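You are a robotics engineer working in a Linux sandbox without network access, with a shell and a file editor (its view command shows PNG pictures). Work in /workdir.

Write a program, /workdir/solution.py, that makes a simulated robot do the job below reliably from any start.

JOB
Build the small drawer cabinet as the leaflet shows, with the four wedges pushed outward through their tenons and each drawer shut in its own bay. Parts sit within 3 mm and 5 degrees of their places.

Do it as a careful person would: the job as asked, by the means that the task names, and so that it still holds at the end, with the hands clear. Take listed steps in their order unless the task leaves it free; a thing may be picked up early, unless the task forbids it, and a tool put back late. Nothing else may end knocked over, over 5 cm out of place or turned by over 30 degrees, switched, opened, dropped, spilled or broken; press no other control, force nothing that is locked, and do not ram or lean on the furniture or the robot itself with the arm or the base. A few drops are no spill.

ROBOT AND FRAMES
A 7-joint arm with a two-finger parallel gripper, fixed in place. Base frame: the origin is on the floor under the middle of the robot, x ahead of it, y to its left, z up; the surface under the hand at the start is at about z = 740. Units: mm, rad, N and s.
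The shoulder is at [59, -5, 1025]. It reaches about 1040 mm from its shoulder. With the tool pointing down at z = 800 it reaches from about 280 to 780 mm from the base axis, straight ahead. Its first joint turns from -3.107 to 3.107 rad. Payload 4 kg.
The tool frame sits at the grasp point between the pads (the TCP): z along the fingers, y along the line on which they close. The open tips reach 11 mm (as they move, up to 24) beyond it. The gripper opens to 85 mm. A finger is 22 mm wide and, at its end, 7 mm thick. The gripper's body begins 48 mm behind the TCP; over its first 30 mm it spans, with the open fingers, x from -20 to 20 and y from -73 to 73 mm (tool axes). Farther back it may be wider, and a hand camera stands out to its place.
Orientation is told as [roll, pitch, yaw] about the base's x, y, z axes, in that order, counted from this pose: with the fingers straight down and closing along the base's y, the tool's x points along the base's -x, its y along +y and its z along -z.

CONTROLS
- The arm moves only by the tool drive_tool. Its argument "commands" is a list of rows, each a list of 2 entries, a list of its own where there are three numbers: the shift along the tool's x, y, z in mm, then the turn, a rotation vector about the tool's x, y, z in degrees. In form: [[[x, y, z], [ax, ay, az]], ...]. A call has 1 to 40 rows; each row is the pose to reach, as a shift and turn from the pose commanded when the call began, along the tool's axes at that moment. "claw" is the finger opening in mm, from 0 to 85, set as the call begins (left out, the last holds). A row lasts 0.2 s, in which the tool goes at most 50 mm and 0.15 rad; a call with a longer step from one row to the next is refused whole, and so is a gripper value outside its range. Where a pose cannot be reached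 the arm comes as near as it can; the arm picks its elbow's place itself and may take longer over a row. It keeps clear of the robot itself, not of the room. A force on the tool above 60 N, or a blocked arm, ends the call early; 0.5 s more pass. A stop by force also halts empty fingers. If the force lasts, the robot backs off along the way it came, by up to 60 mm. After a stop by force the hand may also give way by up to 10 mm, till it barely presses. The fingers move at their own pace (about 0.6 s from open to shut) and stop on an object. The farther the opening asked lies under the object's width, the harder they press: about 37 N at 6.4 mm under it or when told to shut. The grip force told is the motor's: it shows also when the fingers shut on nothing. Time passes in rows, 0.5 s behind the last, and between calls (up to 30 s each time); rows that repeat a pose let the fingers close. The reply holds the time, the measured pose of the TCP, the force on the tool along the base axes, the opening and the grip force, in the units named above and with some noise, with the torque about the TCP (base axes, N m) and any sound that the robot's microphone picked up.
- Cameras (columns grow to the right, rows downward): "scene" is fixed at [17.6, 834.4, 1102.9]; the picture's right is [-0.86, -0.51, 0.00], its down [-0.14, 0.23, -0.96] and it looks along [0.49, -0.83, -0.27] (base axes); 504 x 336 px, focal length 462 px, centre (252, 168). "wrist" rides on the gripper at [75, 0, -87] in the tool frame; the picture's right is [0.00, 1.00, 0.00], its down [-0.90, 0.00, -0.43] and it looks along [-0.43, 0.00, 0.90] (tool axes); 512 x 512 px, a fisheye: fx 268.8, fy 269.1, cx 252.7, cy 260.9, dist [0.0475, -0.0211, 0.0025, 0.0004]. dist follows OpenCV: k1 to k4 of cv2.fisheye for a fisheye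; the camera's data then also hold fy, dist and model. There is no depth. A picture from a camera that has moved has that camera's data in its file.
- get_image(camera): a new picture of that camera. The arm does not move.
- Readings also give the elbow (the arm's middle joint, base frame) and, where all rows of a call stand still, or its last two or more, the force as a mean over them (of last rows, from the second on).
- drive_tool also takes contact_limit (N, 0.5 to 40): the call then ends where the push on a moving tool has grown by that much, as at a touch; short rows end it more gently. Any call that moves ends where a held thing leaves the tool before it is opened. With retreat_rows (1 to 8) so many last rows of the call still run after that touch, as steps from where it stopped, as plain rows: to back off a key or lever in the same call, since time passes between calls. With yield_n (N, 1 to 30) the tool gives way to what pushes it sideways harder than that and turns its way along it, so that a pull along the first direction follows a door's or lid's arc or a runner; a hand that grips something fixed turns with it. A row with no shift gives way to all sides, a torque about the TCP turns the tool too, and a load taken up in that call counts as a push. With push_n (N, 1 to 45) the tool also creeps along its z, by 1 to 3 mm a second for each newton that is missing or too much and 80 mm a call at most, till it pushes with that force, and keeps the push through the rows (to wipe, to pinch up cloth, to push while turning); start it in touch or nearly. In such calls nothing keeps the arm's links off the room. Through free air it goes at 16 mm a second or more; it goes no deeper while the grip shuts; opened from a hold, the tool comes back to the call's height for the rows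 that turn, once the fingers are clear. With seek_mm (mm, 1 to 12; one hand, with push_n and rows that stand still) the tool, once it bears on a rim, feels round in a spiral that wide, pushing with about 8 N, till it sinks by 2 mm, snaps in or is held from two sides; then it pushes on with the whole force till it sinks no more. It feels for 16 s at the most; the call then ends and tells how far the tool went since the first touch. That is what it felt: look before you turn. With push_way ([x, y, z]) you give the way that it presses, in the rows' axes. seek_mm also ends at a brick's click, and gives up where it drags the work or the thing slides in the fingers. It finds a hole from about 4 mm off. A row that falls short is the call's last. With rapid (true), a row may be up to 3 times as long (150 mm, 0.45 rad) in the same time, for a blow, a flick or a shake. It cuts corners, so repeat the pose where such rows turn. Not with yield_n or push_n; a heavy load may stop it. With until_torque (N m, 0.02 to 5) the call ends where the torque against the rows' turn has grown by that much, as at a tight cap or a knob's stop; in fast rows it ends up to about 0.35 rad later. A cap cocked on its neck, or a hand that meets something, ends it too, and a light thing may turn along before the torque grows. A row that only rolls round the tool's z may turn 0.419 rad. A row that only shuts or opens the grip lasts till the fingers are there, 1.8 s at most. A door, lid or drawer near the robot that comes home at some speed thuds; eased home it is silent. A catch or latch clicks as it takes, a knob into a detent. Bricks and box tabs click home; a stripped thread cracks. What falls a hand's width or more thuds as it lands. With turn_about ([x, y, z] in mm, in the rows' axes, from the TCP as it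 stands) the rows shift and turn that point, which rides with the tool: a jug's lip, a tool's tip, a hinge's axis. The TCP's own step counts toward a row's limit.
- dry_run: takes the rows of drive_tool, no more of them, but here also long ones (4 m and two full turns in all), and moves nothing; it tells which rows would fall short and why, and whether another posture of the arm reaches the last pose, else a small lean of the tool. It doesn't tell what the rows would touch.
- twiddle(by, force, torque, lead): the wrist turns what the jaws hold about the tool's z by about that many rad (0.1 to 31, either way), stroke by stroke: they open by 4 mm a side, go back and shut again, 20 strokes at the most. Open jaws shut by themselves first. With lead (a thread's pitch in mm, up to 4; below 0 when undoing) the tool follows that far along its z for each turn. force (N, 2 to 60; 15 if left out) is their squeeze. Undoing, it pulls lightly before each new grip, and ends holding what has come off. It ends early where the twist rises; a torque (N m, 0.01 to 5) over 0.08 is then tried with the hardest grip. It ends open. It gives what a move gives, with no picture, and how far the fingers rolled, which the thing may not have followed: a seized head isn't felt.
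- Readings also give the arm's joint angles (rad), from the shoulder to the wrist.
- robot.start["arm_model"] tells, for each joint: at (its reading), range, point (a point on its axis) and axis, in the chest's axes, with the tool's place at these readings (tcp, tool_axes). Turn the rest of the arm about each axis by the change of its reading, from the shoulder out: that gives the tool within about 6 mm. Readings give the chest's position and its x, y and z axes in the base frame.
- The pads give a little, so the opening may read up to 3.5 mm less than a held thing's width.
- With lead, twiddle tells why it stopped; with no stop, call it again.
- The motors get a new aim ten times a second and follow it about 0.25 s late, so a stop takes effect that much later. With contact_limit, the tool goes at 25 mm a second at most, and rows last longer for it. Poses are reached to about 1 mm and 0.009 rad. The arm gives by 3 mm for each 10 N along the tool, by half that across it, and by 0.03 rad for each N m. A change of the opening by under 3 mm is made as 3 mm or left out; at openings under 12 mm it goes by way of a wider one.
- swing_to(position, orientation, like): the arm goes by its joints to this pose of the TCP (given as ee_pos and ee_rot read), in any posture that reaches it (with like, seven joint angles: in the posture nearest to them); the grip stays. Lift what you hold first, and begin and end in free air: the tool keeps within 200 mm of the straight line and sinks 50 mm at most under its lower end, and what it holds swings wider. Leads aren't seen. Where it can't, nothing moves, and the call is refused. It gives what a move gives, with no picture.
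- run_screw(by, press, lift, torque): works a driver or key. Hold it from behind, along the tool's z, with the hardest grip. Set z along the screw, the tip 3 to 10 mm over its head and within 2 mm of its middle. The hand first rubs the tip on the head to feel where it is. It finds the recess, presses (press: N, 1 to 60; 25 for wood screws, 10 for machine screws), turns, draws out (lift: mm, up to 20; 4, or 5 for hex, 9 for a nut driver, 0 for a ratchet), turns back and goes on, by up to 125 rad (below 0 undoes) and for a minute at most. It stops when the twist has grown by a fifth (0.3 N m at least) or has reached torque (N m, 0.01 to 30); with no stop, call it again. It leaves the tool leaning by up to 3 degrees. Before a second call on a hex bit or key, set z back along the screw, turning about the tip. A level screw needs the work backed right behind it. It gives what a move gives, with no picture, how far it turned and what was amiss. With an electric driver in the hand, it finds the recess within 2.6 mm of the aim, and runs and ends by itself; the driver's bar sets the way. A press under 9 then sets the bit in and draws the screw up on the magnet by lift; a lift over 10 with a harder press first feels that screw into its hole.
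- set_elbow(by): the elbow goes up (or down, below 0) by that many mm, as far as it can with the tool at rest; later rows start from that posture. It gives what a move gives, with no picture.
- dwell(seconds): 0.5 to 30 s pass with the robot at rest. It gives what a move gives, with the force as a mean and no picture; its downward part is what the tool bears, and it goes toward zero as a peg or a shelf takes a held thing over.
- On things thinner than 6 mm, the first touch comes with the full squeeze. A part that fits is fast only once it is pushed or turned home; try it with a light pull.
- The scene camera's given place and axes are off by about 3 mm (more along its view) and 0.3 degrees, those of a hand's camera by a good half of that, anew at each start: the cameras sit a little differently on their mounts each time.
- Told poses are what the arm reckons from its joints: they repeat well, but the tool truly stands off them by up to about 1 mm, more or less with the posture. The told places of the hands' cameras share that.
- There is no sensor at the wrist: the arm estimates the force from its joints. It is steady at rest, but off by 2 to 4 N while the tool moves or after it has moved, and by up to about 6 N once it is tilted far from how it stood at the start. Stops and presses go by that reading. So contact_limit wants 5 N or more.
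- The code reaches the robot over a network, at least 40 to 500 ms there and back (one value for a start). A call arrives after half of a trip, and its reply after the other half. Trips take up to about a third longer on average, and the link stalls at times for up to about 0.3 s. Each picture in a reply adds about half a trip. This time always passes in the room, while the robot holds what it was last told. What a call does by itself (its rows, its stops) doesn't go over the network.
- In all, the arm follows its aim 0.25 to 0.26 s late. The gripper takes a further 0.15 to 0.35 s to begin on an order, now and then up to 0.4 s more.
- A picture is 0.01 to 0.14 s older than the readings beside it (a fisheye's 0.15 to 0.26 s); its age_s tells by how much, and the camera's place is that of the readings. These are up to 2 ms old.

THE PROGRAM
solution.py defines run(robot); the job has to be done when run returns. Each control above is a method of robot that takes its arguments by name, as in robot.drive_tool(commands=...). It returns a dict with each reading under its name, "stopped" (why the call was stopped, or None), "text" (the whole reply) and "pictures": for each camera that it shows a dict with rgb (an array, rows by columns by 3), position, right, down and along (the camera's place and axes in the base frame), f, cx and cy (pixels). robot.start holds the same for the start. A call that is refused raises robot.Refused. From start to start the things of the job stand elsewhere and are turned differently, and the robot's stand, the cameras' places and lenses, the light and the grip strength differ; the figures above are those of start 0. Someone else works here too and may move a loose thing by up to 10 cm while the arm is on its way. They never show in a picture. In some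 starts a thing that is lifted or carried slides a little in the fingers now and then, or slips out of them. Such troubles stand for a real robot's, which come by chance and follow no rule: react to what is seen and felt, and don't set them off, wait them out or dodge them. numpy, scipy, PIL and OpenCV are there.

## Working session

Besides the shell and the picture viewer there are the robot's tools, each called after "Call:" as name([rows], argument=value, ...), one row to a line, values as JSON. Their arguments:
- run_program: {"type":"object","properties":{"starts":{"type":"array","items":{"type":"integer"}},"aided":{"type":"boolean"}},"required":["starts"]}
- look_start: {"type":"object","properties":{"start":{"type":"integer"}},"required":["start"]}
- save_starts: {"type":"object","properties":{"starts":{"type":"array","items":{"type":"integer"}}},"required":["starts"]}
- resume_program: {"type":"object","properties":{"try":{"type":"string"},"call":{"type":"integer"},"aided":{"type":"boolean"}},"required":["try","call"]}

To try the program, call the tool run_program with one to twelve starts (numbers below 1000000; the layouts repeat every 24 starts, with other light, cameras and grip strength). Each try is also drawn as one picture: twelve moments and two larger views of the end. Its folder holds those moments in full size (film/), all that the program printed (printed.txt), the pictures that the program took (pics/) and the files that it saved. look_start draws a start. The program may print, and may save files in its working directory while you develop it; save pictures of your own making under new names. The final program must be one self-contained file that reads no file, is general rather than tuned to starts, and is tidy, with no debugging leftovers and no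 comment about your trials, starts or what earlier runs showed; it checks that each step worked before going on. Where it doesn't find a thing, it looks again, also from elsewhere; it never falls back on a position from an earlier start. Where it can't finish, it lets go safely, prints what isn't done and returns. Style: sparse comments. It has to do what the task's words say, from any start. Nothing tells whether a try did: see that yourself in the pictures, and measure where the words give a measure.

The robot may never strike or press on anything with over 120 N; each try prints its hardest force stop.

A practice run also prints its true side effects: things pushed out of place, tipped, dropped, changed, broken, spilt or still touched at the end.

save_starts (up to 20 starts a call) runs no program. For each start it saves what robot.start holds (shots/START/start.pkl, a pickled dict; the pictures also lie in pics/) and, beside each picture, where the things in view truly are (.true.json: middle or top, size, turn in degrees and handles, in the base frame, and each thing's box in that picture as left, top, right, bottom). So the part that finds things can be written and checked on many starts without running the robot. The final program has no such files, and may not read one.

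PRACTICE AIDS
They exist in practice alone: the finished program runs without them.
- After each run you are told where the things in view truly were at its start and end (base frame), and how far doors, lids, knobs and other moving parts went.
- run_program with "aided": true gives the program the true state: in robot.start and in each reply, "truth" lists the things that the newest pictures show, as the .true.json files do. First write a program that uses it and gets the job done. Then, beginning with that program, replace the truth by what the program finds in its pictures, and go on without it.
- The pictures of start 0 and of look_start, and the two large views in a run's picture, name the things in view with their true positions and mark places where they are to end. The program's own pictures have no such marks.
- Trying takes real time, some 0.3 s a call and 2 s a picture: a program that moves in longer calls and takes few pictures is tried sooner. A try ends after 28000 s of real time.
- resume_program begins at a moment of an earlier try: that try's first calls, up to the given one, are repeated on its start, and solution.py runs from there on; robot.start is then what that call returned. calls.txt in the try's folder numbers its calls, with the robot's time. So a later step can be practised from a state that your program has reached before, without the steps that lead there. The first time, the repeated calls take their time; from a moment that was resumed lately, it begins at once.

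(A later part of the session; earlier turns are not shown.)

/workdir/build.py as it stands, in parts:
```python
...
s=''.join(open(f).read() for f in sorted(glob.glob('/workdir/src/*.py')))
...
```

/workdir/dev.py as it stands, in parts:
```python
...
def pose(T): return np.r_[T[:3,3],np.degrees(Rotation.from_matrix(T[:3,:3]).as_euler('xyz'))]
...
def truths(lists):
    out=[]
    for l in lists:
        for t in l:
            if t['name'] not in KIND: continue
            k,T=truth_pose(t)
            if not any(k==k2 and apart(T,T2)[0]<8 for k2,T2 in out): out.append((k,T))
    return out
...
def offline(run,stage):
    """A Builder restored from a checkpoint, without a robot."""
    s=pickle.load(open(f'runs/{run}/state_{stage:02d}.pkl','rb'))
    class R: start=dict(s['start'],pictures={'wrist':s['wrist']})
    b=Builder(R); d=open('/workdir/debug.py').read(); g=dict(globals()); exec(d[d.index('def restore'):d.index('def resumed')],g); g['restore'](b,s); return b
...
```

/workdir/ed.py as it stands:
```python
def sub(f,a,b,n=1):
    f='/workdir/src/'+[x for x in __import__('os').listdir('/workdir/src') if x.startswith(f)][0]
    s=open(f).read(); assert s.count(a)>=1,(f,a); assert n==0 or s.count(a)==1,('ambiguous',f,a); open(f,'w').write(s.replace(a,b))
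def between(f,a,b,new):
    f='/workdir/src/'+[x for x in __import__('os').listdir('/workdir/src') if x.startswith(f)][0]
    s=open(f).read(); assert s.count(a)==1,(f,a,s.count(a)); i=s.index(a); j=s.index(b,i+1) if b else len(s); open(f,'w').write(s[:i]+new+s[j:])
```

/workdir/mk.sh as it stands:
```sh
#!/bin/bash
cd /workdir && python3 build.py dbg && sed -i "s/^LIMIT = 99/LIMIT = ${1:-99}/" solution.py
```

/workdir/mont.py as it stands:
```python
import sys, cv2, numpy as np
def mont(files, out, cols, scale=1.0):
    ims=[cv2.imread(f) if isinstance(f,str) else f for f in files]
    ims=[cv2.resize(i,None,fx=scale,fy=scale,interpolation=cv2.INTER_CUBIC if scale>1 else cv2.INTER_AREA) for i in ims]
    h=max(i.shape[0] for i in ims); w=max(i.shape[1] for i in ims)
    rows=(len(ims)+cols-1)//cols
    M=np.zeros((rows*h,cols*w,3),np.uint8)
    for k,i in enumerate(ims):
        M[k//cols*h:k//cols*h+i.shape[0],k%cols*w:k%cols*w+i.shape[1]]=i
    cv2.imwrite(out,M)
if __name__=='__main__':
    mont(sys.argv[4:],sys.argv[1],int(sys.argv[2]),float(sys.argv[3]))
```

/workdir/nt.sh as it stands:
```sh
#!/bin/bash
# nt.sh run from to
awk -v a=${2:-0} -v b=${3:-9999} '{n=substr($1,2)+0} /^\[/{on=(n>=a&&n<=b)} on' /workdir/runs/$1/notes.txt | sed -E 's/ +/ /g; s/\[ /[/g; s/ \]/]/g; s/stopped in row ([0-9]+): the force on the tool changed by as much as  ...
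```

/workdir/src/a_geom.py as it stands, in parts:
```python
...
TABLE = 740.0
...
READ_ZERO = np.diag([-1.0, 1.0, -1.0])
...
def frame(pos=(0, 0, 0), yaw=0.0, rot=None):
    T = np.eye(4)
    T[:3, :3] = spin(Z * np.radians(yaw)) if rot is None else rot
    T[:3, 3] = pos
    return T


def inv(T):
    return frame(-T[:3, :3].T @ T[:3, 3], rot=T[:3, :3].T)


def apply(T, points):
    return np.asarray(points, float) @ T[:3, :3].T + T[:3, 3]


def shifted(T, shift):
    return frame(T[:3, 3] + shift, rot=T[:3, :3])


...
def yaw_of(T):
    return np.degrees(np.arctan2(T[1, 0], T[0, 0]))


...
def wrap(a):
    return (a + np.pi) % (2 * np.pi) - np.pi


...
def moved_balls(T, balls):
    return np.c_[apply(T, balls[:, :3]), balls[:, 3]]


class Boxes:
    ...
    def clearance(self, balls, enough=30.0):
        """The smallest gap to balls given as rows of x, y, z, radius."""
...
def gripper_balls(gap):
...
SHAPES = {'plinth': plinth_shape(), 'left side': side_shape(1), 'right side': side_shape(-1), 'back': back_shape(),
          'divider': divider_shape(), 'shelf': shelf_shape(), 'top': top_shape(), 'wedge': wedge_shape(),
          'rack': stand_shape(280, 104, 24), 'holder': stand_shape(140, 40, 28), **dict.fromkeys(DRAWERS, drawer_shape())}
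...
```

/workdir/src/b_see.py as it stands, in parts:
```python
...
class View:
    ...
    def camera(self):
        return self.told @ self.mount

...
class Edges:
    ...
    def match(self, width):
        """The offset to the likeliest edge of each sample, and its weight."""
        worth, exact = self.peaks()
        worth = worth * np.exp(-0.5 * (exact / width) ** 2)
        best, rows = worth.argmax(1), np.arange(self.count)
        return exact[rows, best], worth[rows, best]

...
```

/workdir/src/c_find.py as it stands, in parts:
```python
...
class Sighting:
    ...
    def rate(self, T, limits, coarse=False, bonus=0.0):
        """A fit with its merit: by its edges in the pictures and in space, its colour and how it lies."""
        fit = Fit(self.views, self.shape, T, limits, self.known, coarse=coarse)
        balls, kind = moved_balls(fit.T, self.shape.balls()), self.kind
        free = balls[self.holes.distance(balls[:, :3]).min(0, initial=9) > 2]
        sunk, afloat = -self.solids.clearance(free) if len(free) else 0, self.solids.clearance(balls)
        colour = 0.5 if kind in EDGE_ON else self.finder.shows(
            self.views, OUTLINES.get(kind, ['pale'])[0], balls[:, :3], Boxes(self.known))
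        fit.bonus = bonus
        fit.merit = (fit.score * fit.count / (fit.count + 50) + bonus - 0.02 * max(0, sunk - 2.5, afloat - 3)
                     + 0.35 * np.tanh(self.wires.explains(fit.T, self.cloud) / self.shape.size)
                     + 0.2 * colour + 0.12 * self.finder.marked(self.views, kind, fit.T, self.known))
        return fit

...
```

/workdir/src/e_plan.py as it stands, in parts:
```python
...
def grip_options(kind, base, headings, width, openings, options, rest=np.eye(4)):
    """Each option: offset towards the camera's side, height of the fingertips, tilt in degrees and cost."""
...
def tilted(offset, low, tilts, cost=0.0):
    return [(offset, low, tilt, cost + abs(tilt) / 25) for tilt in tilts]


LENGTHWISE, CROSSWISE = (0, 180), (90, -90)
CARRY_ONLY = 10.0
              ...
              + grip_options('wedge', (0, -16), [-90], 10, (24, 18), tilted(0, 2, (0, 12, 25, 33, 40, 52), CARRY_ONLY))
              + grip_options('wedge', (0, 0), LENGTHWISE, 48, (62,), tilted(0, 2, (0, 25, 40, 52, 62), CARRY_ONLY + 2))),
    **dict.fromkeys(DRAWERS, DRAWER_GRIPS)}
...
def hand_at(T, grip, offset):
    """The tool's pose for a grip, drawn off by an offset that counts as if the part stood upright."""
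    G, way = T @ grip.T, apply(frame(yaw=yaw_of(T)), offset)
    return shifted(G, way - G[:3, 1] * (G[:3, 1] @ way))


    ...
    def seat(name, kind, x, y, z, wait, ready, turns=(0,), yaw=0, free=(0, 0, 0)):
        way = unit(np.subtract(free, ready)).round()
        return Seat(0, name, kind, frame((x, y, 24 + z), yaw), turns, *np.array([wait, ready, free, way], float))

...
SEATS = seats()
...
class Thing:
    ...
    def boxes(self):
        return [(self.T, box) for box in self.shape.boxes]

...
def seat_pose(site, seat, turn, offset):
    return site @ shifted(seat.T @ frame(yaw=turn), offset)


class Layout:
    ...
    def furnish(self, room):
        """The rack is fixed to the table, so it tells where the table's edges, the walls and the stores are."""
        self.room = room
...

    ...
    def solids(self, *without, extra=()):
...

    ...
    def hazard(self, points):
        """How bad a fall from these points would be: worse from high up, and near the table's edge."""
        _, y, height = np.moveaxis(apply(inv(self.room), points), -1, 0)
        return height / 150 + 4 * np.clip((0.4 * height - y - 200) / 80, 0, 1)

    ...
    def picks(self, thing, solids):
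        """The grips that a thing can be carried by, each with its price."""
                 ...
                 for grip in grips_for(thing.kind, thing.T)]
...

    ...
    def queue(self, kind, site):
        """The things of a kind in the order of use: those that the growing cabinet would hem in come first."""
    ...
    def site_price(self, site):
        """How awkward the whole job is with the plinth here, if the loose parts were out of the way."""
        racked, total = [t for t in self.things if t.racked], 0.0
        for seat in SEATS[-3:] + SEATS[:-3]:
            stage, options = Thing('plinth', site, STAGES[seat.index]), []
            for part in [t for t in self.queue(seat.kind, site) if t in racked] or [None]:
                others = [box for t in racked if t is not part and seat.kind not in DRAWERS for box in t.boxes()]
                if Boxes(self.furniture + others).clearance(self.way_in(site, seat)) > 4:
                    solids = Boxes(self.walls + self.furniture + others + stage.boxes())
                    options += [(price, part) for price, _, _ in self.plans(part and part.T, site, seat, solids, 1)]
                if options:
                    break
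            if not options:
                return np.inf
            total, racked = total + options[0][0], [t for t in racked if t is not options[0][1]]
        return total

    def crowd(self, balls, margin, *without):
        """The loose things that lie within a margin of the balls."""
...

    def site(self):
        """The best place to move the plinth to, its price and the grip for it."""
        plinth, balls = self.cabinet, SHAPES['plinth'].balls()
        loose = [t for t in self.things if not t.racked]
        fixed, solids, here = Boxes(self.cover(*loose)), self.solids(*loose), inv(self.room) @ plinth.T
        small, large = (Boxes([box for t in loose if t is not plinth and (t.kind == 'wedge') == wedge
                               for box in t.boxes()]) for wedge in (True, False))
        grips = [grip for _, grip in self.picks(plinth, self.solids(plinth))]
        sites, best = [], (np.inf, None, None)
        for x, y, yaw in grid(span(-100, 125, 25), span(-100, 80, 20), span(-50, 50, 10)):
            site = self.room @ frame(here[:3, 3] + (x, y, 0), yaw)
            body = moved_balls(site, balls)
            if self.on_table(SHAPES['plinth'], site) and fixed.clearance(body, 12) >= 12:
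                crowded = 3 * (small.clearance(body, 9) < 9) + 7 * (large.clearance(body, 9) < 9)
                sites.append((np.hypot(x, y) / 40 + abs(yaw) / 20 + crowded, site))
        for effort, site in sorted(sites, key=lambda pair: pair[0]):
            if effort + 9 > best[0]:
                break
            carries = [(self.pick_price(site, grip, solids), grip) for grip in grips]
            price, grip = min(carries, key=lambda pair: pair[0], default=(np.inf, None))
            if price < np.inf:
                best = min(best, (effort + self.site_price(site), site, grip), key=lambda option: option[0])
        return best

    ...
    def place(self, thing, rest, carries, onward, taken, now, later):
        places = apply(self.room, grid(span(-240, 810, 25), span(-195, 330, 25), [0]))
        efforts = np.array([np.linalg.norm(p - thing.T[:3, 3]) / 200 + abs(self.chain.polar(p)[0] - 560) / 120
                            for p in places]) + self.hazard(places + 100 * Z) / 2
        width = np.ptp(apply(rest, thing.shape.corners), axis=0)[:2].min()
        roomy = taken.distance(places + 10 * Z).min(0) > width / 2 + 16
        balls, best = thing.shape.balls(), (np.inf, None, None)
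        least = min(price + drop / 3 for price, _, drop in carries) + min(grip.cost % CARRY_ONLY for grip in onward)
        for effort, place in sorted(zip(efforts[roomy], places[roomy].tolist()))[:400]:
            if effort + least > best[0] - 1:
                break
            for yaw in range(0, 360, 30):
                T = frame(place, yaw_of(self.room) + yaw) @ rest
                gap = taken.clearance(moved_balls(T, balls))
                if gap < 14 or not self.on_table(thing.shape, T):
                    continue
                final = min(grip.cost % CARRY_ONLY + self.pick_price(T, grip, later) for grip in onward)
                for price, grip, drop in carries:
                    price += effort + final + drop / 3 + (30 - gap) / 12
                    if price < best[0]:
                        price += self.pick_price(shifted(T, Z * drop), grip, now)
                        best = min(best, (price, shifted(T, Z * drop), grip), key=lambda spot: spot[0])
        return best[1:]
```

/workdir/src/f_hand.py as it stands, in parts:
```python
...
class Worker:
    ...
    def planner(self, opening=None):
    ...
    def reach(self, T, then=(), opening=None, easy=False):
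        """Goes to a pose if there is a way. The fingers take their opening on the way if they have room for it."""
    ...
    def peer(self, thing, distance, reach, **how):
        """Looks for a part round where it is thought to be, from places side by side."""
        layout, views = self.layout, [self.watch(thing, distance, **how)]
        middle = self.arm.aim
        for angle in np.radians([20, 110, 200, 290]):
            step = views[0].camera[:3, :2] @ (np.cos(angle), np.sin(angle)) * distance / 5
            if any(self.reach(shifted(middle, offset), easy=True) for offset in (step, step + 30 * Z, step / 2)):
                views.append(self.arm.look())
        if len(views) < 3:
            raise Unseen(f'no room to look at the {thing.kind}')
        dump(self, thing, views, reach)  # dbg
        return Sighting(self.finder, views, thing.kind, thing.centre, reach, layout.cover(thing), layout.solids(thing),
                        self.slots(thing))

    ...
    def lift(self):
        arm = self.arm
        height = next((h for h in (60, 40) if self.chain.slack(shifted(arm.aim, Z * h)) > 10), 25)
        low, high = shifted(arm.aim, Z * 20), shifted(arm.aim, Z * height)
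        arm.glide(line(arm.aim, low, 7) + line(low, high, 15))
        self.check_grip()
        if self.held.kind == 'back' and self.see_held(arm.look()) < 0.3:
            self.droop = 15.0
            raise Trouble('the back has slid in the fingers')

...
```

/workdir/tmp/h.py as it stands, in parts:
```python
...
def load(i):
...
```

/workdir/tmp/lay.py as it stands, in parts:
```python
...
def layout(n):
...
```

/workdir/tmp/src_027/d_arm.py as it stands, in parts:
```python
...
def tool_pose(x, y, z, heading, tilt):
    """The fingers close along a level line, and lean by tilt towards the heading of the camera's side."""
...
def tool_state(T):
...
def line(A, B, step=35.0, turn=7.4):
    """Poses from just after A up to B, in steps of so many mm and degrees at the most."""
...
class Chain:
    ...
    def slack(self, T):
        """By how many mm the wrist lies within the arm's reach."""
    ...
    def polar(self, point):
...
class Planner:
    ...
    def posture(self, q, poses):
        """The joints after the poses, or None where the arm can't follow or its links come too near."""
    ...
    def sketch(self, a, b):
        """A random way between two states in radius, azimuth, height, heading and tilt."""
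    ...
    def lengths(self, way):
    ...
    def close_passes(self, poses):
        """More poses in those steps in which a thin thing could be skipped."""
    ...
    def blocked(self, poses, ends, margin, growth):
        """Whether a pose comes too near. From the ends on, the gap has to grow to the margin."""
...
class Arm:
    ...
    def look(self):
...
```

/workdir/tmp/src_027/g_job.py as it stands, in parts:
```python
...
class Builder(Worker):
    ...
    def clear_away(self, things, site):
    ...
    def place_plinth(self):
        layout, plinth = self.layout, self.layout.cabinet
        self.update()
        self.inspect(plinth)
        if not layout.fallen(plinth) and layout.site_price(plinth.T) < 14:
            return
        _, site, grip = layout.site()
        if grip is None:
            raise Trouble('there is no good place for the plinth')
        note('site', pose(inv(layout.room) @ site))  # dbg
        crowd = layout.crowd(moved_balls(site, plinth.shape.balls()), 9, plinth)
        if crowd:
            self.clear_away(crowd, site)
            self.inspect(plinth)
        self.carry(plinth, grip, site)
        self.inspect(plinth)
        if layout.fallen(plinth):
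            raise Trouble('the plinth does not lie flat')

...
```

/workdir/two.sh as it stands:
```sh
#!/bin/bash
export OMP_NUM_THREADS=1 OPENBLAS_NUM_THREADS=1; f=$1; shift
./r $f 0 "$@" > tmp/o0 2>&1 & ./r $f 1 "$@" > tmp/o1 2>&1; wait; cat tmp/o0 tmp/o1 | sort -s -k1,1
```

```bash
cd /workdir && cat src/d_arm.py
```

```text
# ---------------------------------------------------------------- the arm

class Trouble(Exception):
    """A step didn't work out."""


class Unseen(Trouble):
    """There is no place to look at a thing from."""


class Failure(Exception):
    """The job can't go on."""


def tool_pose(x, y, z, heading, tilt):
    """The fingers close along a level line, and lean by tilt towards the heading of the camera's side."""
    c, s, ct, st = np.cos(heading), np.sin(heading), np.cos(tilt), np.sin(tilt)
    return np.array([[c * ct, s, c * st, x], [s * ct, -c, s * st, y], [st, 0, -ct, z], [0, 0, 0, 1]])


def tool_state(T):
    heading = np.arctan2(T[0, 1], -T[1, 1])
    return np.r_[T[:3, 3], heading, np.arctan2(T[0, 2] * np.cos(heading) + T[1, 2] * np.sin(heading), -T[2, 2])]


def between(A, B, share):
    turn = Rotation.from_matrix(A[:3, :3].T @ B[:3, :3]).as_rotvec()
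    return frame(A[:3, 3] + share * (B - A)[:3, 3], rot=A[:3, :3] @ spin(turn * share))


def line(A, B, step=35.0, turn=7.4):
    """Poses from just after A up to B, in steps of so many mm and degrees at the most."""
    count = int(max(1, *np.ceil(np.divide(apart(A, B), (step, turn)))))
    return [between(A, B, k / count) for k in range(1, count + 1)]


# the robot's own mast and the head on it
MAST = Boxes([(frame(), (-50, -40, 149, 159, 700, 1600)), (frame(), (-70, 40, 75, 285, 1455, 1590))])


class Chain:
    """The joints. They follow a path as the arm does, by the least joint motion."""

    def __init__(self, start):
        model = start['arm_model']
        chest = frame(start['chest position'], rot=np.array(start['chest axes']).T)
        self.at, self.range = np.array(model['at']), np.array(model['range'])
        self.points, self.axes = apply(chest, model['point']), unit(np.array(model['axis']) @ chest[:3, :3].T)
        self.tool = chest @ frame(model['tcp'], rot=Rotation.from_matrix(np.array(model['tool_axes']).T).as_matrix())
        self.shoulder = np.r_[self.points[0, :2], self.points[1, 2]]
        self.hand = np.linalg.norm(self.points[5] - self.tool[:3, 3])
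        self.range += np.outer([0.05, 0.05, 0.05, 0.03, 0.08, 0.04, 0], (1, -1))
        self.range[3, 0] = 0.22

    def forward(self, q):
        R, t, points, axes = np.eye(3), np.zeros(3), [], []
        for point, axis, turn in zip(self.points, self.axes, spin(self.axes * (q - self.at)[:, None])):
            points.append(R @ point + t)
            axes.append(R @ axis)
            R = R @ turn
            t = points[-1] - R @ point
        return frame(t, rot=R) @ self.tool, np.array(points), np.array(axes)

    def follow(self, q, T):
        """The joints and their places at a nearby pose, or None where one comes to its end."""
        before = q
        for _ in range(6):
            now, points, axes = self.forward(q)
            error = np.r_[(T - now)[:3, 3] / 1000, Rotation.from_matrix(T[:3, :3] @ now[:3, :3].T).as_rotvec()]
            if np.abs(error).max() < 0.002:
                fine = (q >= self.range[:, 0]).all() and (q <= self.range[:, 1]).all()
                return (q, points) if fine and np.abs(q - before).max() < 0.7 else None
            J = np.hstack([np.cross(axes, now[:3, 3] - points) / 1000, axes]).T
            step = J.T @ np.linalg.solve(J @ J.T + 1e-6 * np.eye(6), error)
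            if not self.range[6, 0] < q[6] + step[6] < self.range[6, 1]:
                J[:, 6] = 0
                step = J.T @ np.linalg.solve(J @ J.T + 1e-6 * np.eye(6), error)
            q = q + step
        return None

    def wrist(self, T):
        """With the elbow up: the wrist's distance from the shoulder, and the forearm's axes, along and inward."""
        wrist = T[:3, 3] - self.hand * T[:3, 2] - self.shoulder
        d = np.linalg.norm(wrist)
        c = np.clip((d * d + FOREARM ** 2 - UPPER_ARM ** 2) / (2 * d * FOREARM), -1, 1)
        s, out, up = np.sqrt(1 - c * c), wrist / d, unit(Z - wrist * wrist[2] / d ** 2)
        return d, c * out - s * up, -s * out - c * up

    def slack(self, T):
        """By how many mm the wrist lies within the arm's reach."""
        d, forearm, _ = self.wrist(T)
        return min(d - 250, 728 - d, 200 * (1.97 - np.arccos(np.clip(forearm @ T[:3, 2], -1, 1))))

    def strain(self, T):
        """A price for a wrist that is straight or bent backwards, where its joints spin."""
        _, forearm, inward = self.wrist(T)
        return 6 * max(0, 0.35 - np.arctan2(inward @ T[:3, 2], forearm @ T[:3, 2]))

    def sag(self, q):
        """How far the elbow can rise with the wrist at rest, without coming near the mast."""
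        points = self.forward(q)[1]
        axis = unit(points[5] - self.shoulder)
        hub = self.shoulder + axis * (axis @ (points[3] - self.shoulder))
        top = hub + unit(Z - axis * axis[2]) * np.linalg.norm(points[3] - hub)
        near = MAST.distance(np.array([top, points[3]])).min(0)
        return top[2] - points[3, 2] if near[0] > min(70, near[1]) else 0.0

    def polar(self, point):
        x, y = point[:2] - self.shoulder[:2]
        return np.hypot(x, y), np.arctan2(y, x)

    def place(self, radius, azimuth):
        return self.shoulder[0] + radius * np.cos(azimuth), self.shoulder[1] + radius * np.sin(azimuth)


class Planner:
    """Finds a way for a body (balls in the tool's frame) among solids."""

    def __init__(self, chain, solids, body, step, hazard=None):
        self.chain, self.solids, self.body, self.step, self.hazard = chain, solids, body, step, hazard
        self.random = np.random.default_rng(0)

    def clearance(self, T, enough=30.0):
        return self.solids.clearance(np.c_[apply(T, self.body[:, :3]), self.body[:, 3]], enough)

    def posture(self, q, poses):
        """The joints after the poses, or None where the arm can't follow or its links come too near."""
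        def links(points):
            return np.vstack([np.linspace(points[2], points[3], 3), np.linspace(points[3], points[5], 6)[1:]])

        least = min(63, MAST.distance(links(self.chain.forward(q)[1])).min() - 1)
        for T in poses:
            found = self.chain.follow(q, T)
            if found is None:
                return None
            q, points = found[0], links(found[1])
            if MAST.distance(points).min() < least or self.solids.clearance(np.c_[points, np.full(8, 58.0)]) < 5:
                return None
        return q

    def sketch(self, a, b):
        """A random way between two states in radius, azimuth, height, heading and tilt."""
        pick, chance = self.random.uniform, lambda p: self.random.random() < p
        b = b.copy()
        if chance(0.35):
            b[3] -= 2 * np.pi * np.sign(b[3] - a[3] + 1e-9)
        low = min(a[2], b[2])
        height = low + (max(1150, a[2], b[2]) - low) * pick() ** 2
        rise, sink, out, back = a.copy(), b.copy(), a.copy(), b.copy()
        for near, via in ((rise, out), (sink, back)):
            if chance(0.5):
                via[0] = pick(340, 640)
            if chance(0.25):
                via[1] += pick(-0.4, 0.4)
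            if chance(0.3):
                via[4] *= pick(-0.2, 0.6)
            if height < via[2] and chance(0.35):
                near[:2], via[2] = via[:2], height
            else:
                via[2] = max(via[2], height)
                near[2] += (via[2] - near[2]) * self.random.choice([0, 1, pick()])
        if chance(0.5):
            out[3], back[3] = a[3] + np.sort(pick(0, 1, 2)) * (b[3] - a[3])
        return np.array([a, rise, out, back, sink, b])

    def lengths(self, way):
        d = np.diff(way, axis=0)
        shift = np.sqrt(d[:, 0] ** 2 + (d[:, 1] * np.maximum(way[1:, 0], way[:-1, 0])) ** 2 + d[:, 2] ** 2)
        return np.ceil(np.maximum(shift / self.step, np.hypot(d[:, 3], d[:, 4]) / 0.13) - 1e-6).astype(int)

    def effort(self, way):
        if self.hazard is None:
            return self.lengths(way).sum()
        radius, azimuth, height = np.linspace(way[:-1], way[1:], 5).T[:3]
        return self.lengths(way) @ (1 + self.hazard(np.stack([*self.chain.place(radius, azimuth), height], -1)).mean(1))

    def route(self, q, A, B, then=(), easy=False):
        """Poses from A to B, from where the arm can go on through the poses then. Without q, joints don't count."""
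        a, b = (np.r_[self.chain.polar(s), s[2:]] for s in (tool_state(A), tool_state(B)))
        b[3] = a[3] + wrap(b[3] - a[3])
        ways = sorted([np.array([a, b])] + [self.sketch(a, b) for _ in range(600)], key=self.effort)
        ends = [(T[:3, 3], T[:3, :3], self.clearance(T) - 1) for T in (A, B)]
        after = [T for P, Q in zip([B, *then], then) for T in line(P, Q)]
        for margin, twists in ((22, (1.5, 1.5)), (10, (1.5, 2.2)), (5, (2.2, 3.0)))[:1 if easy else 3]:
            misses, skip = {}, {}
            for k, way in enumerate(ways):
                turn = round(way[-1, 3], 2)
                if k < skip.get(turn, 0):
                    continue
                states = [s for p, r, n in zip(way, way[1:], self.lengths(way)) for s in np.linspace(p, r, n + 1)[1:]]
                poses = [tool_pose(*self.chain.place(*s[:2]), *s[2:]) for s in states[:-1]]
                if self.blocked(poses, ends, margin, 0.12):
                    continue
                poses = [T for P, Q in zip([A] + poses, poses + [B]) for T in line(P, Q, 48)]
                if self.blocked(self.close_passes([A] + poses), ends, 4, 0.04):
                    continue
                if q is None:
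                    return poses
                last = self.posture(q, poses + after)
                if last is not None and (np.abs(last[[2, 4]]) < np.maximum(twists, np.abs(q[[2, 4]]))).all():
                    return poses
                misses[turn] = misses.get(turn, 0) + 1
                skip[turn] = k + 4 * misses[turn]
        return None

    def close_passes(self, poses):
        """More poses in those steps in which a thin thing could be skipped."""
        gaps = [self.clearance(T) for T in poses]
        return [T for P, Q, a, b in zip(poses, poses[1:], gaps, gaps[1:]) if a + b < apart(P, Q) @ np.array([1, 2.5])
                for T in line(P, Q, 6, 2)[:-1]]

    def blocked(self, poses, ends, margin, growth):
        """Whether a pose comes too near. From the ends on, the gap has to grow to the margin."""
        for k in self.random.permutation(len(poses)):
            T = poses[k]
            need = min(margin, *(gap + growth * (np.linalg.norm(T[:3, 3] - p) + 40 * np.abs(T[:3, :3] - R).max())
                                 for p, R, gap in ends))
            if self.chain.slack(T) < 0 or self.clearance(T, margin) < need:
                return True
        return False


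class Arm:
    """The robot's controls, and the pose that it was last told to take (aim)."""

    def __init__(self, robot):
        self.robot, self.chain, self.mount = robot, Chain(robot.start), np.eye(4)
        self.read(robot.start)
        self.aim, self.raised = self.tool, None
        hand_eye = inv(self.tool) @ camera_pose(robot.start['pictures']['wrist'])
        self.hand_eye = HAND_EYE if np.less(apart(hand_eye, HAND_EYE), (2.5, 0.6)).all() else hand_eye

    def read(self, reply):
        self.tool = frame(reply['ee_pos'], rot=Rotation.from_euler('xyz', reply['ee_rot']).as_matrix() @ READ_ZERO)
        self.gap, self.q = reply['finger_gap'], np.array(reply['joint angles'])
        self.force, self.reply = np.array(reply['force']), reply

    def drive(self, poses, **options):
        """Goes through the poses and tells whether it got to the last."""
        for first in range(0, len(poses), 40):
            start = self.aim
            rows = [inv(start) @ T for T in poses[first:first + 40]]
            commands = [[T[:3, 3].tolist(), Rotation.from_matrix(T[:3, :3]).as_rotvec(degrees=True).tolist()]
                        for T in rows]
            self.read(self.robot.drive_tool(commands=commands, **options))
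            last = start @ rows[-1]
            self.aim = frame(last[:3, 3], rot=Rotation.from_matrix(last[:3, :3]).as_matrix())
            shift, turn = apart(self.aim, self.tool)
            if self.reply['stopped'] or shift > 7 or turn > 4:
                note('stop', self.reply['stopped'], 'off %.1f %.1f' % (shift, turn), self.force, self.q)  # dbg
                self.aim = self.halt([start] + poses[first:first + 40])
                return False
        return True

    def halt(self, poses):
        """The aim after a stop: on the poses' line, as far along as the tool got."""
        way = [T for A, B in zip(poses, poses[1:]) for T in line(A, B, 0.3 if apart(A, self.tool)[0] < 12 else 50)]
        nearest = min(way, key=lambda T: np.linalg.norm((T - self.tool)[:3, 3]))
        return nearest if np.less(apart(nearest, self.tool), (2.5, 1.5)).all() else self.tool

    def settle(self):
        """In free air: draws the remembered aim towards the measured pose."""
        step = inv(self.aim) @ self.tool
        self.aim = nudged(self.aim, 0.25 * np.r_[step[:3, 3], Rotation.from_matrix(step[:3, :3]).as_rotvec()])

    def glide(self, poses, **options):
        """Like drive, but it sets off and comes to rest gently."""
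        poses = [between(self.aim, poses[0], 0.35)] + poses
        return self.drive(poses[:-1] + [between(*poses[-2:], 0.7)] + poses[-1:] * 2, **options)

    def move(self, T, step=30.0, **options):
        return self.glide(line(self.aim, T, step), **options)

    def claw(self, opening):
        self.drive([self.aim], claw=float(opening))

    def raise_elbow(self):
        sag = self.chain.sag(self.q)
        if sag > 15 and self.reply is not self.raised:
            before = self.q  # dbg
            self.read(self.robot.set_elbow(by=float(min(sag + 5, 400))))
            self.raised = self.reply
            note('elbow', round(sag), round(self.chain.sag(self.q)), before, self.q, pose(inv(self.aim) @ self.tool))  # dbg
            if apart(self.aim, self.tool)[0] > 2.5:
                self.aim = self.tool

    def swing(self, T):
        """Goes to a high pose with the elbow up."""
        azimuth = self.chain.polar(T[:3, 3])[1]
        like = [azimuth, 0.35, 0, 1.4, 0, 1.4, wrap(tool_state(T)[3] - azimuth)]
        angles = Rotation.from_matrix(T[:3, :3] @ READ_ZERO).as_euler('xyz')
        self.read(self.robot.swing_to(position=T[:3, 3].tolist(), orientation=angles.tolist(),
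                                      like=list(map(float, like))))
        self.aim = T if apart(T, self.tool)[0] < 4 else self.tool

    def calibrate(self, view):
        """Corrects the camera's told place by where the open fingers show. Tells whether they do."""
        view, limits = view.of_hand(), spread(6, 6, 6, 0.3, 0.3, 0.3)
        fit = Fit([view], pads_shape(), view.tool, limits, (), self.hand_eye[:3, 3])
        fit = Fit([view], pads_shape(), fit.T, limits, (), self.hand_eye[:3, 3], False)
        if fit.score > 0.7:
            self.mount[:] = inv(view.told) @ view.tool @ inv(fit.T) @ view.told
        note('calibrated', round(fit.score, 2), pose(self.mount))  # dbg
        return fit.score > 0.7

    def look(self):
        view = View(self.robot.get_image(camera='wrist')['pictures']['wrist'], self.hand_eye, self.gap, self.mount)
        self.tool = view.tool
        return view
```

```bash
cd /workdir && python3 - <<'E'
from ed import *
sub('f', """        middle = self.arm.aim
        for angle in np.radians([20, 110, 200, 290]):
            step = views[0].camera[:3, :2] @ (np.cos(angle), np.sin(angle)) * distance / 5
            if any(self.reach(shifted(middle, offset), easy=True) for offset in (step, step + 30 * Z, step / 2)):
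                views.append(self.arm.look())
""", """        middle, planner = self.arm.aim, self.planner()
        for angle in np.radians([20, 110, 200, 290]):
            step = views[0].camera[:3, :2] @ (np.cos(angle), np.sin(angle)) * distance / 5
            poses = [shifted(middle, offset) for offset in (step, step + 30 * Z, step / 2, step + 60 * Z)]
            if any(planner.clearance(T) > 20 and self.reach(T, easy=True) for T in poses):
                views.append(self.arm.look())
""")
E
./mk.sh; cat > carries.py <<'E'
from dev import *
import re
def carries(run):
    log=pickle.load(open(f'runs/{run}/log.pkl','rb')); room=pickle.load(open(f'runs/{run}/state_00.pkl','rb'))['room']
    out=[]
    for l in open(f'runs/{run}/notes.txt'):
        m=re.match(r'\[(\d+) \d+\] gripped (.*) gap ([\d.]+)',l)
        if not m: continue
        n=int(m[1]); gap=float(m[3]); d=log[n-1][2]; T=frame(d['ee_pos'],rot=Rotation.from_euler('xyz',d['ee_rot']).as_matrix()@READ_ZERO); z0=T[2,3]; pts=[]
        for name,kw,d in log[n:]:
            if 'ee_pos' not in d: continue
            if name=='drive_tool':
                if 'contact_limit' in kw or 'claw' in kw: break
                pts+=[apply(inv(room)@T,np.array(c[0])) for c in kw['commands']]
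            elif name=='swing_to': pts+=[apply(inv(room),np.array(d['ee_pos']))]*10
            if abs(d['finger_gap']-gap)>3: break
            T=frame(d['ee_pos'],rot=Rotation.from_euler('xyz',d['ee_rot']).as_matrix()@READ_ZERO)
        if len(pts)>12: out.append((n,m[2],np.array(pts),z0-740))
    return out
if __name__=='__main__':
    import collections; S=collections.defaultdict(list)
    for run in sys.argv[1:]:
        for n,k,p,z0 in carries(run.split('/')[-1]): S[k.split()[-1]].append((run[-2:].strip('t'),n,len(p),int(p[:,2].max()-z0),int(p[0,1]),int(p[:,1].min()),int(p[-1,1])))
    for k in ('shelf','drawer','wedge','divider','top'):
        print(k,' '.join('%s/%d:n%d,h%d,y%d>%d>%d'%s for s in S[k][:22]))
E
./r carries.py runs/030_start{3,5,7,8,9} runs/028_*
```

```text
2603 linesTraceback (most recent call last):
  File "/workdir/carries.py", line 23, in <module>
    for n,k,p,z0 in carries(run.split('/')[-1]): S[k.split()[-1]].append((run[-2:].strip('t'),n,len(p),int(p[:,2].max()-z0),int(p[0,1]),int(p[:,1].min()),int(p[-1,1])))
                    ~~~~~~~^^^^^^^^^^^^^^^^^^^^
  File "/workdir/carries.py", line 4, in carries
    log=pickle.load(open(f'runs/{run}/log.pkl','rb')); room=pickle.load(open(f'runs/{run}/state_00.pkl','rb'))['room']
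                    ~~~~^^^^^^^^^^^^^^^^^^^^^^^^^^^^
FileNotFoundError: [Errno 2] No such file or directory: 'runs/028_start36/log.pkl'
```

```bash
cd /workdir && sed -i 's/S\[k\]\[:22\]/S[k][:14]/' carries.py && ./r carries.py runs/030_start{3,5,8,9,7}
```

```text
shelf 3/228:n40,h73,y-50>-226>-150 3/269:n52,h122,y-120>-208>-148 5/234:n17,h65,y-80>-236>-223 8/249:n37,h66,y-67>-229>-159 8/324:n30,h125,y-177>-193>-159 9/296:n35,h67,y-65>-203>-190 9/336:n28,h121,y-195>-202>-190 7/230:n26,h167,y-66>-66>113 7/262:n63,h64,y102>36>36 7/409:n59,h145,y-184>-184>36
drawer 3/528:n45,h90,y-150>-235>-164 8/602:n21,h159,y-124>-199>-173 9/658:n52,h276,y137>-236>-225 9/683:n69,h308,y-124>-220>-180 9/708:n72,h248,y-93>-247>-135 7/908:n26,h59,y-165>-165>-136 7/921:n19,h69,y-170>-170>-41 7/954:n39,h59,y-48>-48>35 7/977:n27,h59,y201>104>104 7/991:n16,h59,y105>78>78 7/1026:n35,h59,y32>28>28 7/1049:n51,h62,y-156>-156>20
wedge 3/397:n33,h285,y-179>-179>1 3/423:n37,h323,y-169>-170>-16 3/448:n27,h60,y-136>-172>-122 3/461:n89,h221,y-109>-191>-37 3/489:n19,h59,y165>129>129 3/502:n45,h255,y130>-218>-55 8/84:n30,h71,y-123>-123>-121 8/128:n26,h78,y-112>-112>-95 8/419:n30,h237,y-203>-203>-6 8/464:n39,h323,y-223>-223>-24 8/490:n38,h279,y-94>-95>-46 8/515:n22,h59,y-157>-157>-145 8/576:n29,h221,y-143>-208>-63 9/90:n30,h59,y-134>-145>-144
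divider 3/113:n60,h59,y27>-189>-50 3/133:n56,h107,y27>-217>-63 3/250:n41,h232,y0>-95>-29 3/291:n29,h226,y0>-37>-37 3/323:n46,h59,y-27>-38>-29 5/129:n40,h78,y-27>-247>-64 5/148:n13,h68,y-27>-119>-119 5/180:n56,h418,y-80>-144>-120 5/213:n62,h96,y-91>-249>-75 8/210:n40,h76,y-28>-246>-59 8/231:n43,h244,y-27>-110>-70 8/304:n53,h156,y2>-183>-37 8/346:n41,h227,y0>-57>-37 9/177:n50,h328,y-29>-199>-87
top 3/376:n54,h268,y127>-247>-28 8/399:n46,h250,y118>-143>-40 9/410:n44,h251,y93>-169>-88 7/461:n40,h230,y110>-93>-93
```

```bash
cd /workdir && W=200 ./nt.sh 030_start3 526 566 | grep -v "follow\|elbow"; ./r trk.py 030_start3 "drawer" 524 600 "(330,280,780,200)" | cut -c1-210
```

```text
[528 1307] gripped blue drawer gap 58.4 off [0.02 0.46 0.9 -0.07 0.11 0.1] F [1 -1.4 -0.3]
[530 1316] stop stopped in row 23: the held thing left the tool; the commanded pose is now the measured one off 196.6 37.2 [-2.1 0.4 -1.5] [0.55 0.36 -0.28 2.19 0.51 0.43 2.24]
[530 1316] TROUBLE the arm was stopped on its way ['build', 'put_in', 'go', 'reach']
[542 1334] sighted blue drawer 1490 [(1.0, 90), (0.99, 90), (0.93, 1), (0.89, 3), (0.85, 179)] (array([340., 286., 779., -90., -0., 108.]), 'err [0 -0.2 0.] -180 t90')
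[552 1363] examine [0.99, 1.12] 0.0 [303 274 779 -90 0 -72.] err [0.7 -0.2 -0.1] 0 t90
[555 1396] overlook 0.56 1059 [-0.58 -1.24 0.07] err [0 1.6 0.] 1 t0
[555 1396] fetch blue drawer [34.92 -166.66 38.89 -89.83 0.27 -26.75] [-223 -45 0 0 0 90.] [328.03 281.87 794.15 0.32 -0.63] 58
[560 1415] gripped blue drawer gap 58.4 off [0.34 0.17 0.31 -0.07 0.25 -0.18] F [1.7 0.5 -1.1]
[564 1423] DROP blue drawer [328 282 869.] gap 0.0
[564 1423] stop test: the held thing left the tool off 279.2 136.8 [1 0.8 -1.7] [0.44 0.86 -0.4 1.41 0.02 1.49 -0.49]
[564 1423] TROUBLE the arm was stopped on its way ['build', 'choose', 'fetch', 'carry', 'set_down', 'go', 'reach']
[566 1435] REFUSED it found no way there; nothing moved
524 drive_tool 1302 [215. 384. 816.] [ 0.   -0.42 -2.02] 74.8 [([204, 362, 760], 154, 0), ([301, 320, 760], -35, 0), ([402, 229, 760], 64, 0)]
528 drive_tool 1310 [214. 384. 832.] [ 0.   -0.42 -2.02] 58.4 [([204, 362, 821], 154, 0), ([301, 320, 760], -35, 0), ([402, 229, 760], 64, 0)]
529 drive_tool 1316 [358. 249. 861.] [ 0.   -0.24  0.34] 10.8 [([321, 280, 787], -72, 90), ([385, 260, 760], -30, 0), ([435, 195, 760], 60, 0)]
535 get_image 0 [0] [0] None [([321, 280, 787], -72, 90), ([385, 260, 760], -30, 0)]
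543 get_image 0 [0] [0] None [([321, 280, 787], -72, 90), ([385, 260, 760], -30, 0), ([435, 195, 760], 60, 0)]
547 get_image 0 [0] [0] None [([321, 280, 787], -72, 90), ([385, 260, 760], -30, 0)]
549 get_image 0 [0] [0] None [([321, 280, 787], -72, 90), ([385, 260, 760], -30, 0), ([435, 195, 760], 60, 0)]
554 get_image 0 [0] [0] None [([321, 280, 787], -72, 90)]
557 get_image 0 [0] [0] None [([321, 280, 787], -72, 90), ([385, 260, 760], -30, 0), ([435, 195, 760], 60, 0)]
560 drive_tool 1418 [328. 282. 854.] [-0.01 -0.62 -2.83] 58.4 [([321, 280, 847], -72, 90), ([385, 260, 760], -30, 0), ([435, 195, 760], 60, 0)]
561 drive_tool 1420 [327. 282. 869.] [ 0.   -0.62 -2.83] 58.4 [([321, 280, 862], -72, 90), ([385, 260, 760], -30, 0), ([435, 195, 760], 60, 0)]
562 drive_tool 1421 [328. 282. 869.] [ 0.   -0.62 -2.83] 66.4 [([385, 260, 760], -30, 0), ([435, 195, 760], 60, 0)]
```

```bash
cd /workdir && cp -r src tmp/src_030 && python3 - <<'E'
from ed import *
between('d', "    def lengths(self, way):", "    def close_passes(self, poses):", '''    def lengths(self, way):
        d = np.diff(way, axis=0)
        shift = np.sqrt(d[:, 0] ** 2 + (d[:, 1] * np.maximum(way[1:, 0], way[:-1, 0])) ** 2 + d[:, 2] ** 2)
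        return np.maximum(shift / self.step, np.hypot(d[:, 3], d[:, 4]) / 0.13)

    def effort(self, way):
        if self.hazard is None:
            return np.ceil(self.lengths(way)).sum()
        radius, azimuth, height = np.linspace(way[:-1], way[1:], 7).T[:3]
        return self.lengths(way) @ (1 + self.hazard(np.stack([*self.chain.place(radius, azimuth), height], -1)).mean(1))

    def route(self, q, A, B, then=(), easy=False):
        """Poses from A to B, from where the arm can go on through the poses then. Without q, joints don't count."""
        def clear(way, margin):
            counts = np.ceil(self.lengths(way) - 1e-6).astype(int)
            states = [s for p, r, n in zip(way, way[1:], counts) for s in np.linspace(p, r, n + 1)[1:]]
            poses = [tool_pose(*self.chain.place(*s[:2]), *s[2:]) for s in states[:-1]]
            if not self.blocked(poses, ends, margin, 0.12):
                poses = [T for P, Q in zip([A] + poses, poses + [B]) for T in line(P, Q, 48)]
                return None if self.blocked(self.close_passes([A] + poses), ends, 4, 0.04) else poses

        def followed(poses, twists):
            if q is None:
                return True
            last = self.posture(q, poses + after)
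            return last is not None and (np.abs(last[[2, 4]]) < np.maximum(twists, np.abs(q[[2, 4]]))).all()

        a, b = (np.r_[self.chain.polar(s), s[2:]] for s in (tool_state(A), tool_state(B)))
        b[3] = a[3] + wrap(b[3] - a[3])
        ways = sorted([np.array([a, b])] + [self.sketch(a, b) for _ in range(600)], key=self.effort)
        ends = [(T[:3, 3], T[:3, :3], self.clearance(T) - 1) for T in (A, B)]
        after = [T for P, Q in zip([B, *then], then) for T in line(P, Q)]
        for margin, twists in ((22, (1.5, 1.5)), (10, (1.5, 2.2)), (5, (2.2, 3.0)))[:1 if easy else 3]:
            misses, skip = {}, {}
            for k, way in enumerate(ways):
                turn = round(way[-1, 3], 2)
                poses = k >= skip.get(turn, 0) and clear(way, margin)
                if poses and followed(poses, twists):
                    for other in self.variants(way) if self.hazard and len(way) > 2 else ():
                        safer = clear(other, margin)
                        if safer and followed(safer, twists):
                            way[:], poses = other, safer
                    return poses
                if poses:
                    misses[turn] = misses.get(turn, 0) + 1
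                    skip[turn] = k + 4 * misses[turn]
        return None

    def variants(self, way):
        """Ways that take less effort than a way does at the time, and differ less and less from it."""
        for size in np.linspace(1.2, 0.3, 320):
            other, first = way.copy(), self.random.integers(1, 5)
            step = size * self.random.normal(size=5) * (50, 0.09, 50, 0.4, 0.15) * (self.random.random(5) < 0.45)
            other[first:min(5, first + self.random.integers(1, 5))] += step
            if self.effort(other) < 0.99 * self.effort(way):
                yield other

''')
sub('e', "return height / 150 + 4 * np.clip((0.4 * height - y - 200) / 80, 0, 1)", "return height / 100 + 25 * np.clip((0.4 * height - y - 195) / 80, 0, 1) ** 2")
sub('e', "self.hazard(places + 100 * Z) / 2", "self.hazard(places + 80 * Z) / 3")
sub('f', """        height = next((h for h in (60, 40) if self.chain.slack(shifted(arm.aim, Z * h)) > 10), 25)
""", """        heights = (60, 40) if self.held.racked else (36,)
        height = next((h for h in heights if self.chain.slack(shifted(arm.aim, Z * h)) > 10), 25)
""")
sub('c', "+ 0.2 * colour +", "+ min(0.2 * colour, 0.7 * colour)\n                     +")
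E
./mk.sh; cat > tmp/rt.py <<'E'
from dev import *
part=int(sys.argv[1]); runs=sys.argv[2:]
for run in runs[part::2]:
  for st in (0,3,4,5,7,9,10,12,14,15,16):
    try: b=offline(run,st)
    except FileNotFoundError: continue
    L=b.layout; seat=SEATS[st]; site=L.cabinet.T
    for t in L.queue(seat.kind,site):
        plans=L.plans(t.T,site,seat,L.solids(t))
        if plans: break
    else: continue
    _,g,turn=plans[0]; G=t.T@g.T; above=hand_at(t.T,g,g.away)
    pl=b.planner(g.opening); poses=pl.route(b.arm.q,b.arm.aim,above,[G])
    if not poses: continue
    A=shifted(G,Z*(60 if t.racked else 36)); q=pl.posture(b.arm.q,poses+line(above,A))
    if q is None: continue
    b.held,b.grip,b.hold,b.arm.gap=t,g,inv(g.T),g.width
    B=seat_pose(site,seat,turn,seat.wait)@g.T; then=[seat_pose(site,seat,turn,o)@g.T for o in (seat.ready,seat.free)]
    out=[]
    for refine in (0,1):
        pl=b.planner()
        if not refine: pl.variants=lambda way:()
        c=time.process_time(); poses=pl.route(q,A,B,then); c=time.process_time()-c
        if not poses: out.append('none'); continue
        p=np.array([T[:3,3] for T in poses]); r=apply(inv(L.room),p)
        out.append('n%d h%d y%d risk%d %.1fs'%(len(p),r[:,2].max(),r[:,1].min(),(1+L.hazard(p)).sum(),c))
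    print(run[-2:],'%02d'%st,seat.kind[-7:],' -> '.join(out),flush=True)
E
./two.sh tmp/rt.py 030_start3 030_start9 030_start8 030_start5
```

```text
2622 lines
t3 00 ht side n20 h300 y-21 risk76 0.2s -> n19 h288 y-21 risk68 0.3s
t3 03 divider n39 h114 y-190 risk126 2.7s -> n33 h116 y-150 risk68 4.2s
t3 04 divider n59 h315 y-72 risk229 2.4s -> n33 h260 y-81 risk91 4.5s
t3 05 shelf n20 h108 y-201 risk67 0.4s -> n16 h102 y-165 risk33 1.2s
t3 07 shelf n34 h157 y-192 risk156 0.5s -> n32 h157 y-169 risk75 2.0s
t3 09 top n30 h400 y-251 risk568 1.2s -> n24 h308 y-132 risk91 3.0s
t3 10 wedge n21 h320 y-179 risk97 0.4s -> n19 h295 y-187 risk84 0.9s
t3 14  drawer n29 h106 y-223 risk158 0.9s -> n27 h106 y-200 risk78 2.3s
t5 00 ht side n20 h300 y-51 risk76 0.2s -> n18 h285 y-31 risk66 0.5s
t5 03 divider n19 h131 y-247 risk216 0.9s -> n18 h126 y-195 risk91 1.8s
t5 04 divider n18 h131 y-232 risk192 0.9s -> n17 h161 y-234 risk102 1.8s
t5 05 shelf n21 h106 y-210 risk93 0.3s -> n19 h106 y-208 risk70 0.8s
t8 00 ht side n20 h300 y-51 risk76 0.2s -> n17 h289 y-31 risk61 0.5s
t8 03 divider n19 h131 y-247 risk214 0.8s -> n19 h171 y-212 risk141 1.8s
t8 04 divider n22 h298 y-110 risk81 0.5s -> n18 h298 y-107 risk63 1.1s
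t8 05 shelf n21 h106 y-208 risk81 0.3s -> n18 h101 y-175 risk42 0.8s
t8 07 shelf n11 h156 y-177 risk69 0.2s -> n11 h156 y-177 risk69 0.3s
t8 09 top n20 h276 y-143 risk100 0.3s -> n19 h272 y-143 risk86 0.9s
t8 10 wedge n18 h326 y-203 risk118 0.3s -> n14 h297 y-203 risk82 0.8s
t8 12 wedge n21 h298 y-95 risk71 0.4s -> n19 h284 y-95 risk61 0.7s
t8 14  drawer n26 h209 y-239 risk467 1.5s -> n23 h115 y-201 risk73 3.4s
t9 00 ht side n19 h300 y-35 risk73 0.2s -> n17 h276 y-18 risk61 0.5s
t9 03 divider n29 h382 y-199 risk364 1.3s -> n25 h358 y-145 risk173 2.4s
t9 04 divider n22 h245 y-140 risk82 2.2s -> n23 h241 y-143 risk65 2.8s
t9 05 shelf n13 h100 y-202 risk41 0.2s -> n11 h100 y-202 risk34 0.3s
t9 07 shelf n12 h155 y-202 risk78 0.1s -> n11 h155 y-202 risk65 0.3s
t9 09 top n18 h276 y-170 risk128 0.3s -> n19 h287 y-170 risk113 0.9s
t9 10 wedge n69 h319 y-227 risk1516 1.4s -> n32 h247 y-151 risk90 3.3s
t9 12 wedge n39 h321 y-117 risk151 1.2s -> n51 h288 y-112 risk167 2.1s
t9 14  drawer n45 h326 y-230 risk552 1.4s -> n39 h307 y-230 risk442 3.2s
t9 15  drawer n43 h274 y-254 risk520 3.2s -> n38 h274 y-237 risk389 5.0s
t9 16  drawer n34 h274 y-263 risk420 3.9s -> n32 h281 y-201 risk260 6.4s
```

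```bash
cd /workdir && python3 - <<'E'
from ed import *
sub('e', """        racked, total = [t for t in self.things if t.racked], 0.0
""", """        racked = [t for t in self.things if t.racked]
        total = sum(1 if self.picks(t, self.solids(t)) else 25 for t in self.trapped(site))
""")
sub('e', """    def site(self):
""", """    def trapped(self, site):
        \"\"\"The loose things that the plinth would lie on here, or keep the hand from.\"\"\"
        balls = moved_balls(site, SHAPES['plinth'].balls())
        solids = self.solids(*[t for t in self.things if not t.racked], extra=Thing('plinth', site).boxes())
        under = self.crowd(balls, 9, self.cabinet)
        return [t for t in self.crowd(balls, 70, self.cabinet) if t in under or not self.picks(t, solids)]

    def site(self):
""")
sub('g', """        crowd = layout.crowd(moved_balls(site, plinth.shape.balls()), 9, plinth)
        if crowd:
            self.clear_away(crowd, site)
""", """        crowd = [thing for thing in layout.trapped(site) if layout.picks(thing, layout.solids(thing))]
        if crowd:
            self.clear_away(crowd, site)
""")
E
./mk.sh; ./r - <<'E'
from dev import *
b=offline('030_start2',0); L=b.layout; site=L.cabinet.T
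t=min((t for t in L.things if t.kind=='wedge'),key=lambda t:np.linalg.norm(t.centre-(575,348,748)))
S=L.solids(t)
for off in (-5,0,5):
  out=[]
  for tilt in (10,18,25,32,40):
    best=-99
    for g in grip_options('wedge',(0,0),LENGTHWISE,48,(58,),tilted(off,2,(tilt,))):
        poses=[hand_at(t.T,g,o) for o in (25*Z,*np.linspace(g.away,0*Z,4))]
        best=max(best,min(S.clearance(moved_balls(T,gripper_balls(g.opening)),20) for T in poses))
    out.append(round(best,1))
  print(off,np.array(out))
E
sed -n '/^def surveyed/,/^def runpics/p' dev.py
```

```text
2630 lines
-5 [ -9.3 -12.8  -1.9  -2.8  -3.6]
0 [-4.4 -8.6 -1.7 -0.2 -1.9]
5 [-6.2 -9.3 -6.7  4.4  1.5]
def surveyed(run):
    """A Builder with the layout of the first truth lists, without a robot."""
    V,L=runviews(run,mount_of(run)); vs=[V[k] for k in V if 5<k<17]
    st=dict(L[0][2])
    class R: start=st
    b=Builder(R); b.finder=f=Finder(vs[:2]); f.depth_doubt=0; lay=b.layout
    tr=truths([d['truth'] for _,_,d in L[:19] if 'truth' in d])
    T=[T for k,T in tr if k=='left side'][0]; room=frame((*T[:2,3],TABLE),yaw_of(T))@frame((117,0,0))
    lay.furnish(room); lay.things=[Thing(k,T,racked=k in('left side','right side','back','divider')) for k,T in tr]
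    lay.cabinet=[t for t in lay.things if t.kind=='plinth'][0]
    lay.furniture+=f.leaflet(vs,room,lay.cover()); return b,V,L
def runpics(run):
```

```bash
cd /workdir && python3 - <<'E'
from ed import *
sub('e', """(62,), tilted(0, 2, (0, 25, 40, 52, 62), CARRY_ONLY + 2))),""", """(62,),
                             tilted(0, 2, (0, 25, 40, 52, 62), CARRY_ONLY + 2) + tilted(5, 2, (33,), CARRY_ONLY + 2))),""")
E
./mk.sh; cat > tmp/st.py <<'E'
from dev import *
for n in range(int(sys.argv[1]),24,2):
    st=pickle.load(open(f'shots/{n}/start.pkl','rb'))
    class R: start=st
    b=Builder(R); lay=b.layout
    import json
    lists=[json.load(open(f)) for f in glob.glob(f'shots/{n}/pics/*.true.json')]
    runs=sorted(glob.glob(f'runs/*_start{n}/log.pkl')); lists=[]
    for r in runs[-4:]:
        l=[d['truth'] for _,_,d in pickle.load(open(r,'rb'))[:19] if 'truth' in d]
        if len(l)>len(lists): lists=l
    if not lists: continue
    tr=truths(lists)
    T=[T for k,T in tr if k=='left side'][0]; room=frame((*T[:2,3],TABLE),yaw_of(T))@frame((117,0,0))
    lay.furnish(room); lay.things=[Thing(k,T,racked=k in('left side','right side','back','divider')) for k,T in tr]
    lay.cabinet=[t for t in lay.things if t.kind=='plinth'][0]
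    c=time.process_time(); p0=lay.site_price(lay.cabinet.T); site=lay.cabinet.T; p=p0
    if p0>=14: p,site,g=lay.site()
    c=time.process_time()-c
    tp=lay.trapped(site); lay.cabinet.T=site
    bad=[(t.kind,pose(inv(room)@t.T)[:2].round()) for t in lay.things if not t.racked and t is not lay.cabinet and t not in tp and not lay.picks(t,lay.solids(t))]
    print('%02d'%n,len(lay.things),'p0 %.0f p %.0f'%(p0,p),pose(inv(room)@site)[[0,1,5]].round(),'trapped',len(tp),'unpickable',bad,'%.0fs'%c,flush=True)
E
./two.sh tmp/st.py
```

```text
2631 lines
Still running in the background as job /tmp/bash_jobs.1000/d325988f1da7 (pid 11250).
```

```bash
cd /workdir && cat tmp/o0 tmp/o1 | sort
```

```text
00 16 p0 inf p 18 [320. -72.  40.] trapped 2 unpickable [] 32s
01 16 p0 13 p 13 [312. -49.   1.] trapped 0 unpickable [] 1s
02 16 p0 16 p 11 [295. -52.  20.] trapped 0 unpickable [] 8s
03 17 p0 inf p 11 [325. -28.  10.] trapped 0 unpickable [] 6s
04 17 p0 inf p 38 [262. -97.  20.] trapped 1 unpickable [] 171s
05 18 p0 43 p 36 [305. -40.  10.] trapped 1 unpickable [] 248s
06 17 p0 38 p 36 [374. -53.  20.] trapped 1 unpickable [] 228s
07 17 p0 7 p 7 [ 306.  -89. -174.] trapped 0 unpickable [] 1s
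08 16 p0 15 p 10 [317. -47.  20.] trapped 0 unpickable [] 7s
09 16 p0 16 p 15 [301. -85.  40.] trapped 1 unpickable [] 55s
10 16 p0 12 p 12 [287. -47.   3.] trapped 0 unpickable [] 1s
11 17 p0 41 p 37 [305. -31.  10.] trapped 1 unpickable [] 187s
12 20 p0 inf p 14 [352. -51.  10.] trapped 0 unpickable [] 63s
13 18 p0 17 p 13 [312. -38.  20.] trapped 0 unpickable [] 15s
14 16 p0 15 p 14 [308. -42.  20.] trapped 1 unpickable [] 35s
15 16 p0 11 p 11 [310. -37.   3.] trapped 0 unpickable [] 1s
16 16 p0 17 p 13 [294. -80.  30.] trapped 0 unpickable [] 22s
18 17 p0 11 p 11 [300. -20.   1.] trapped 0 unpickable [] 1s
```

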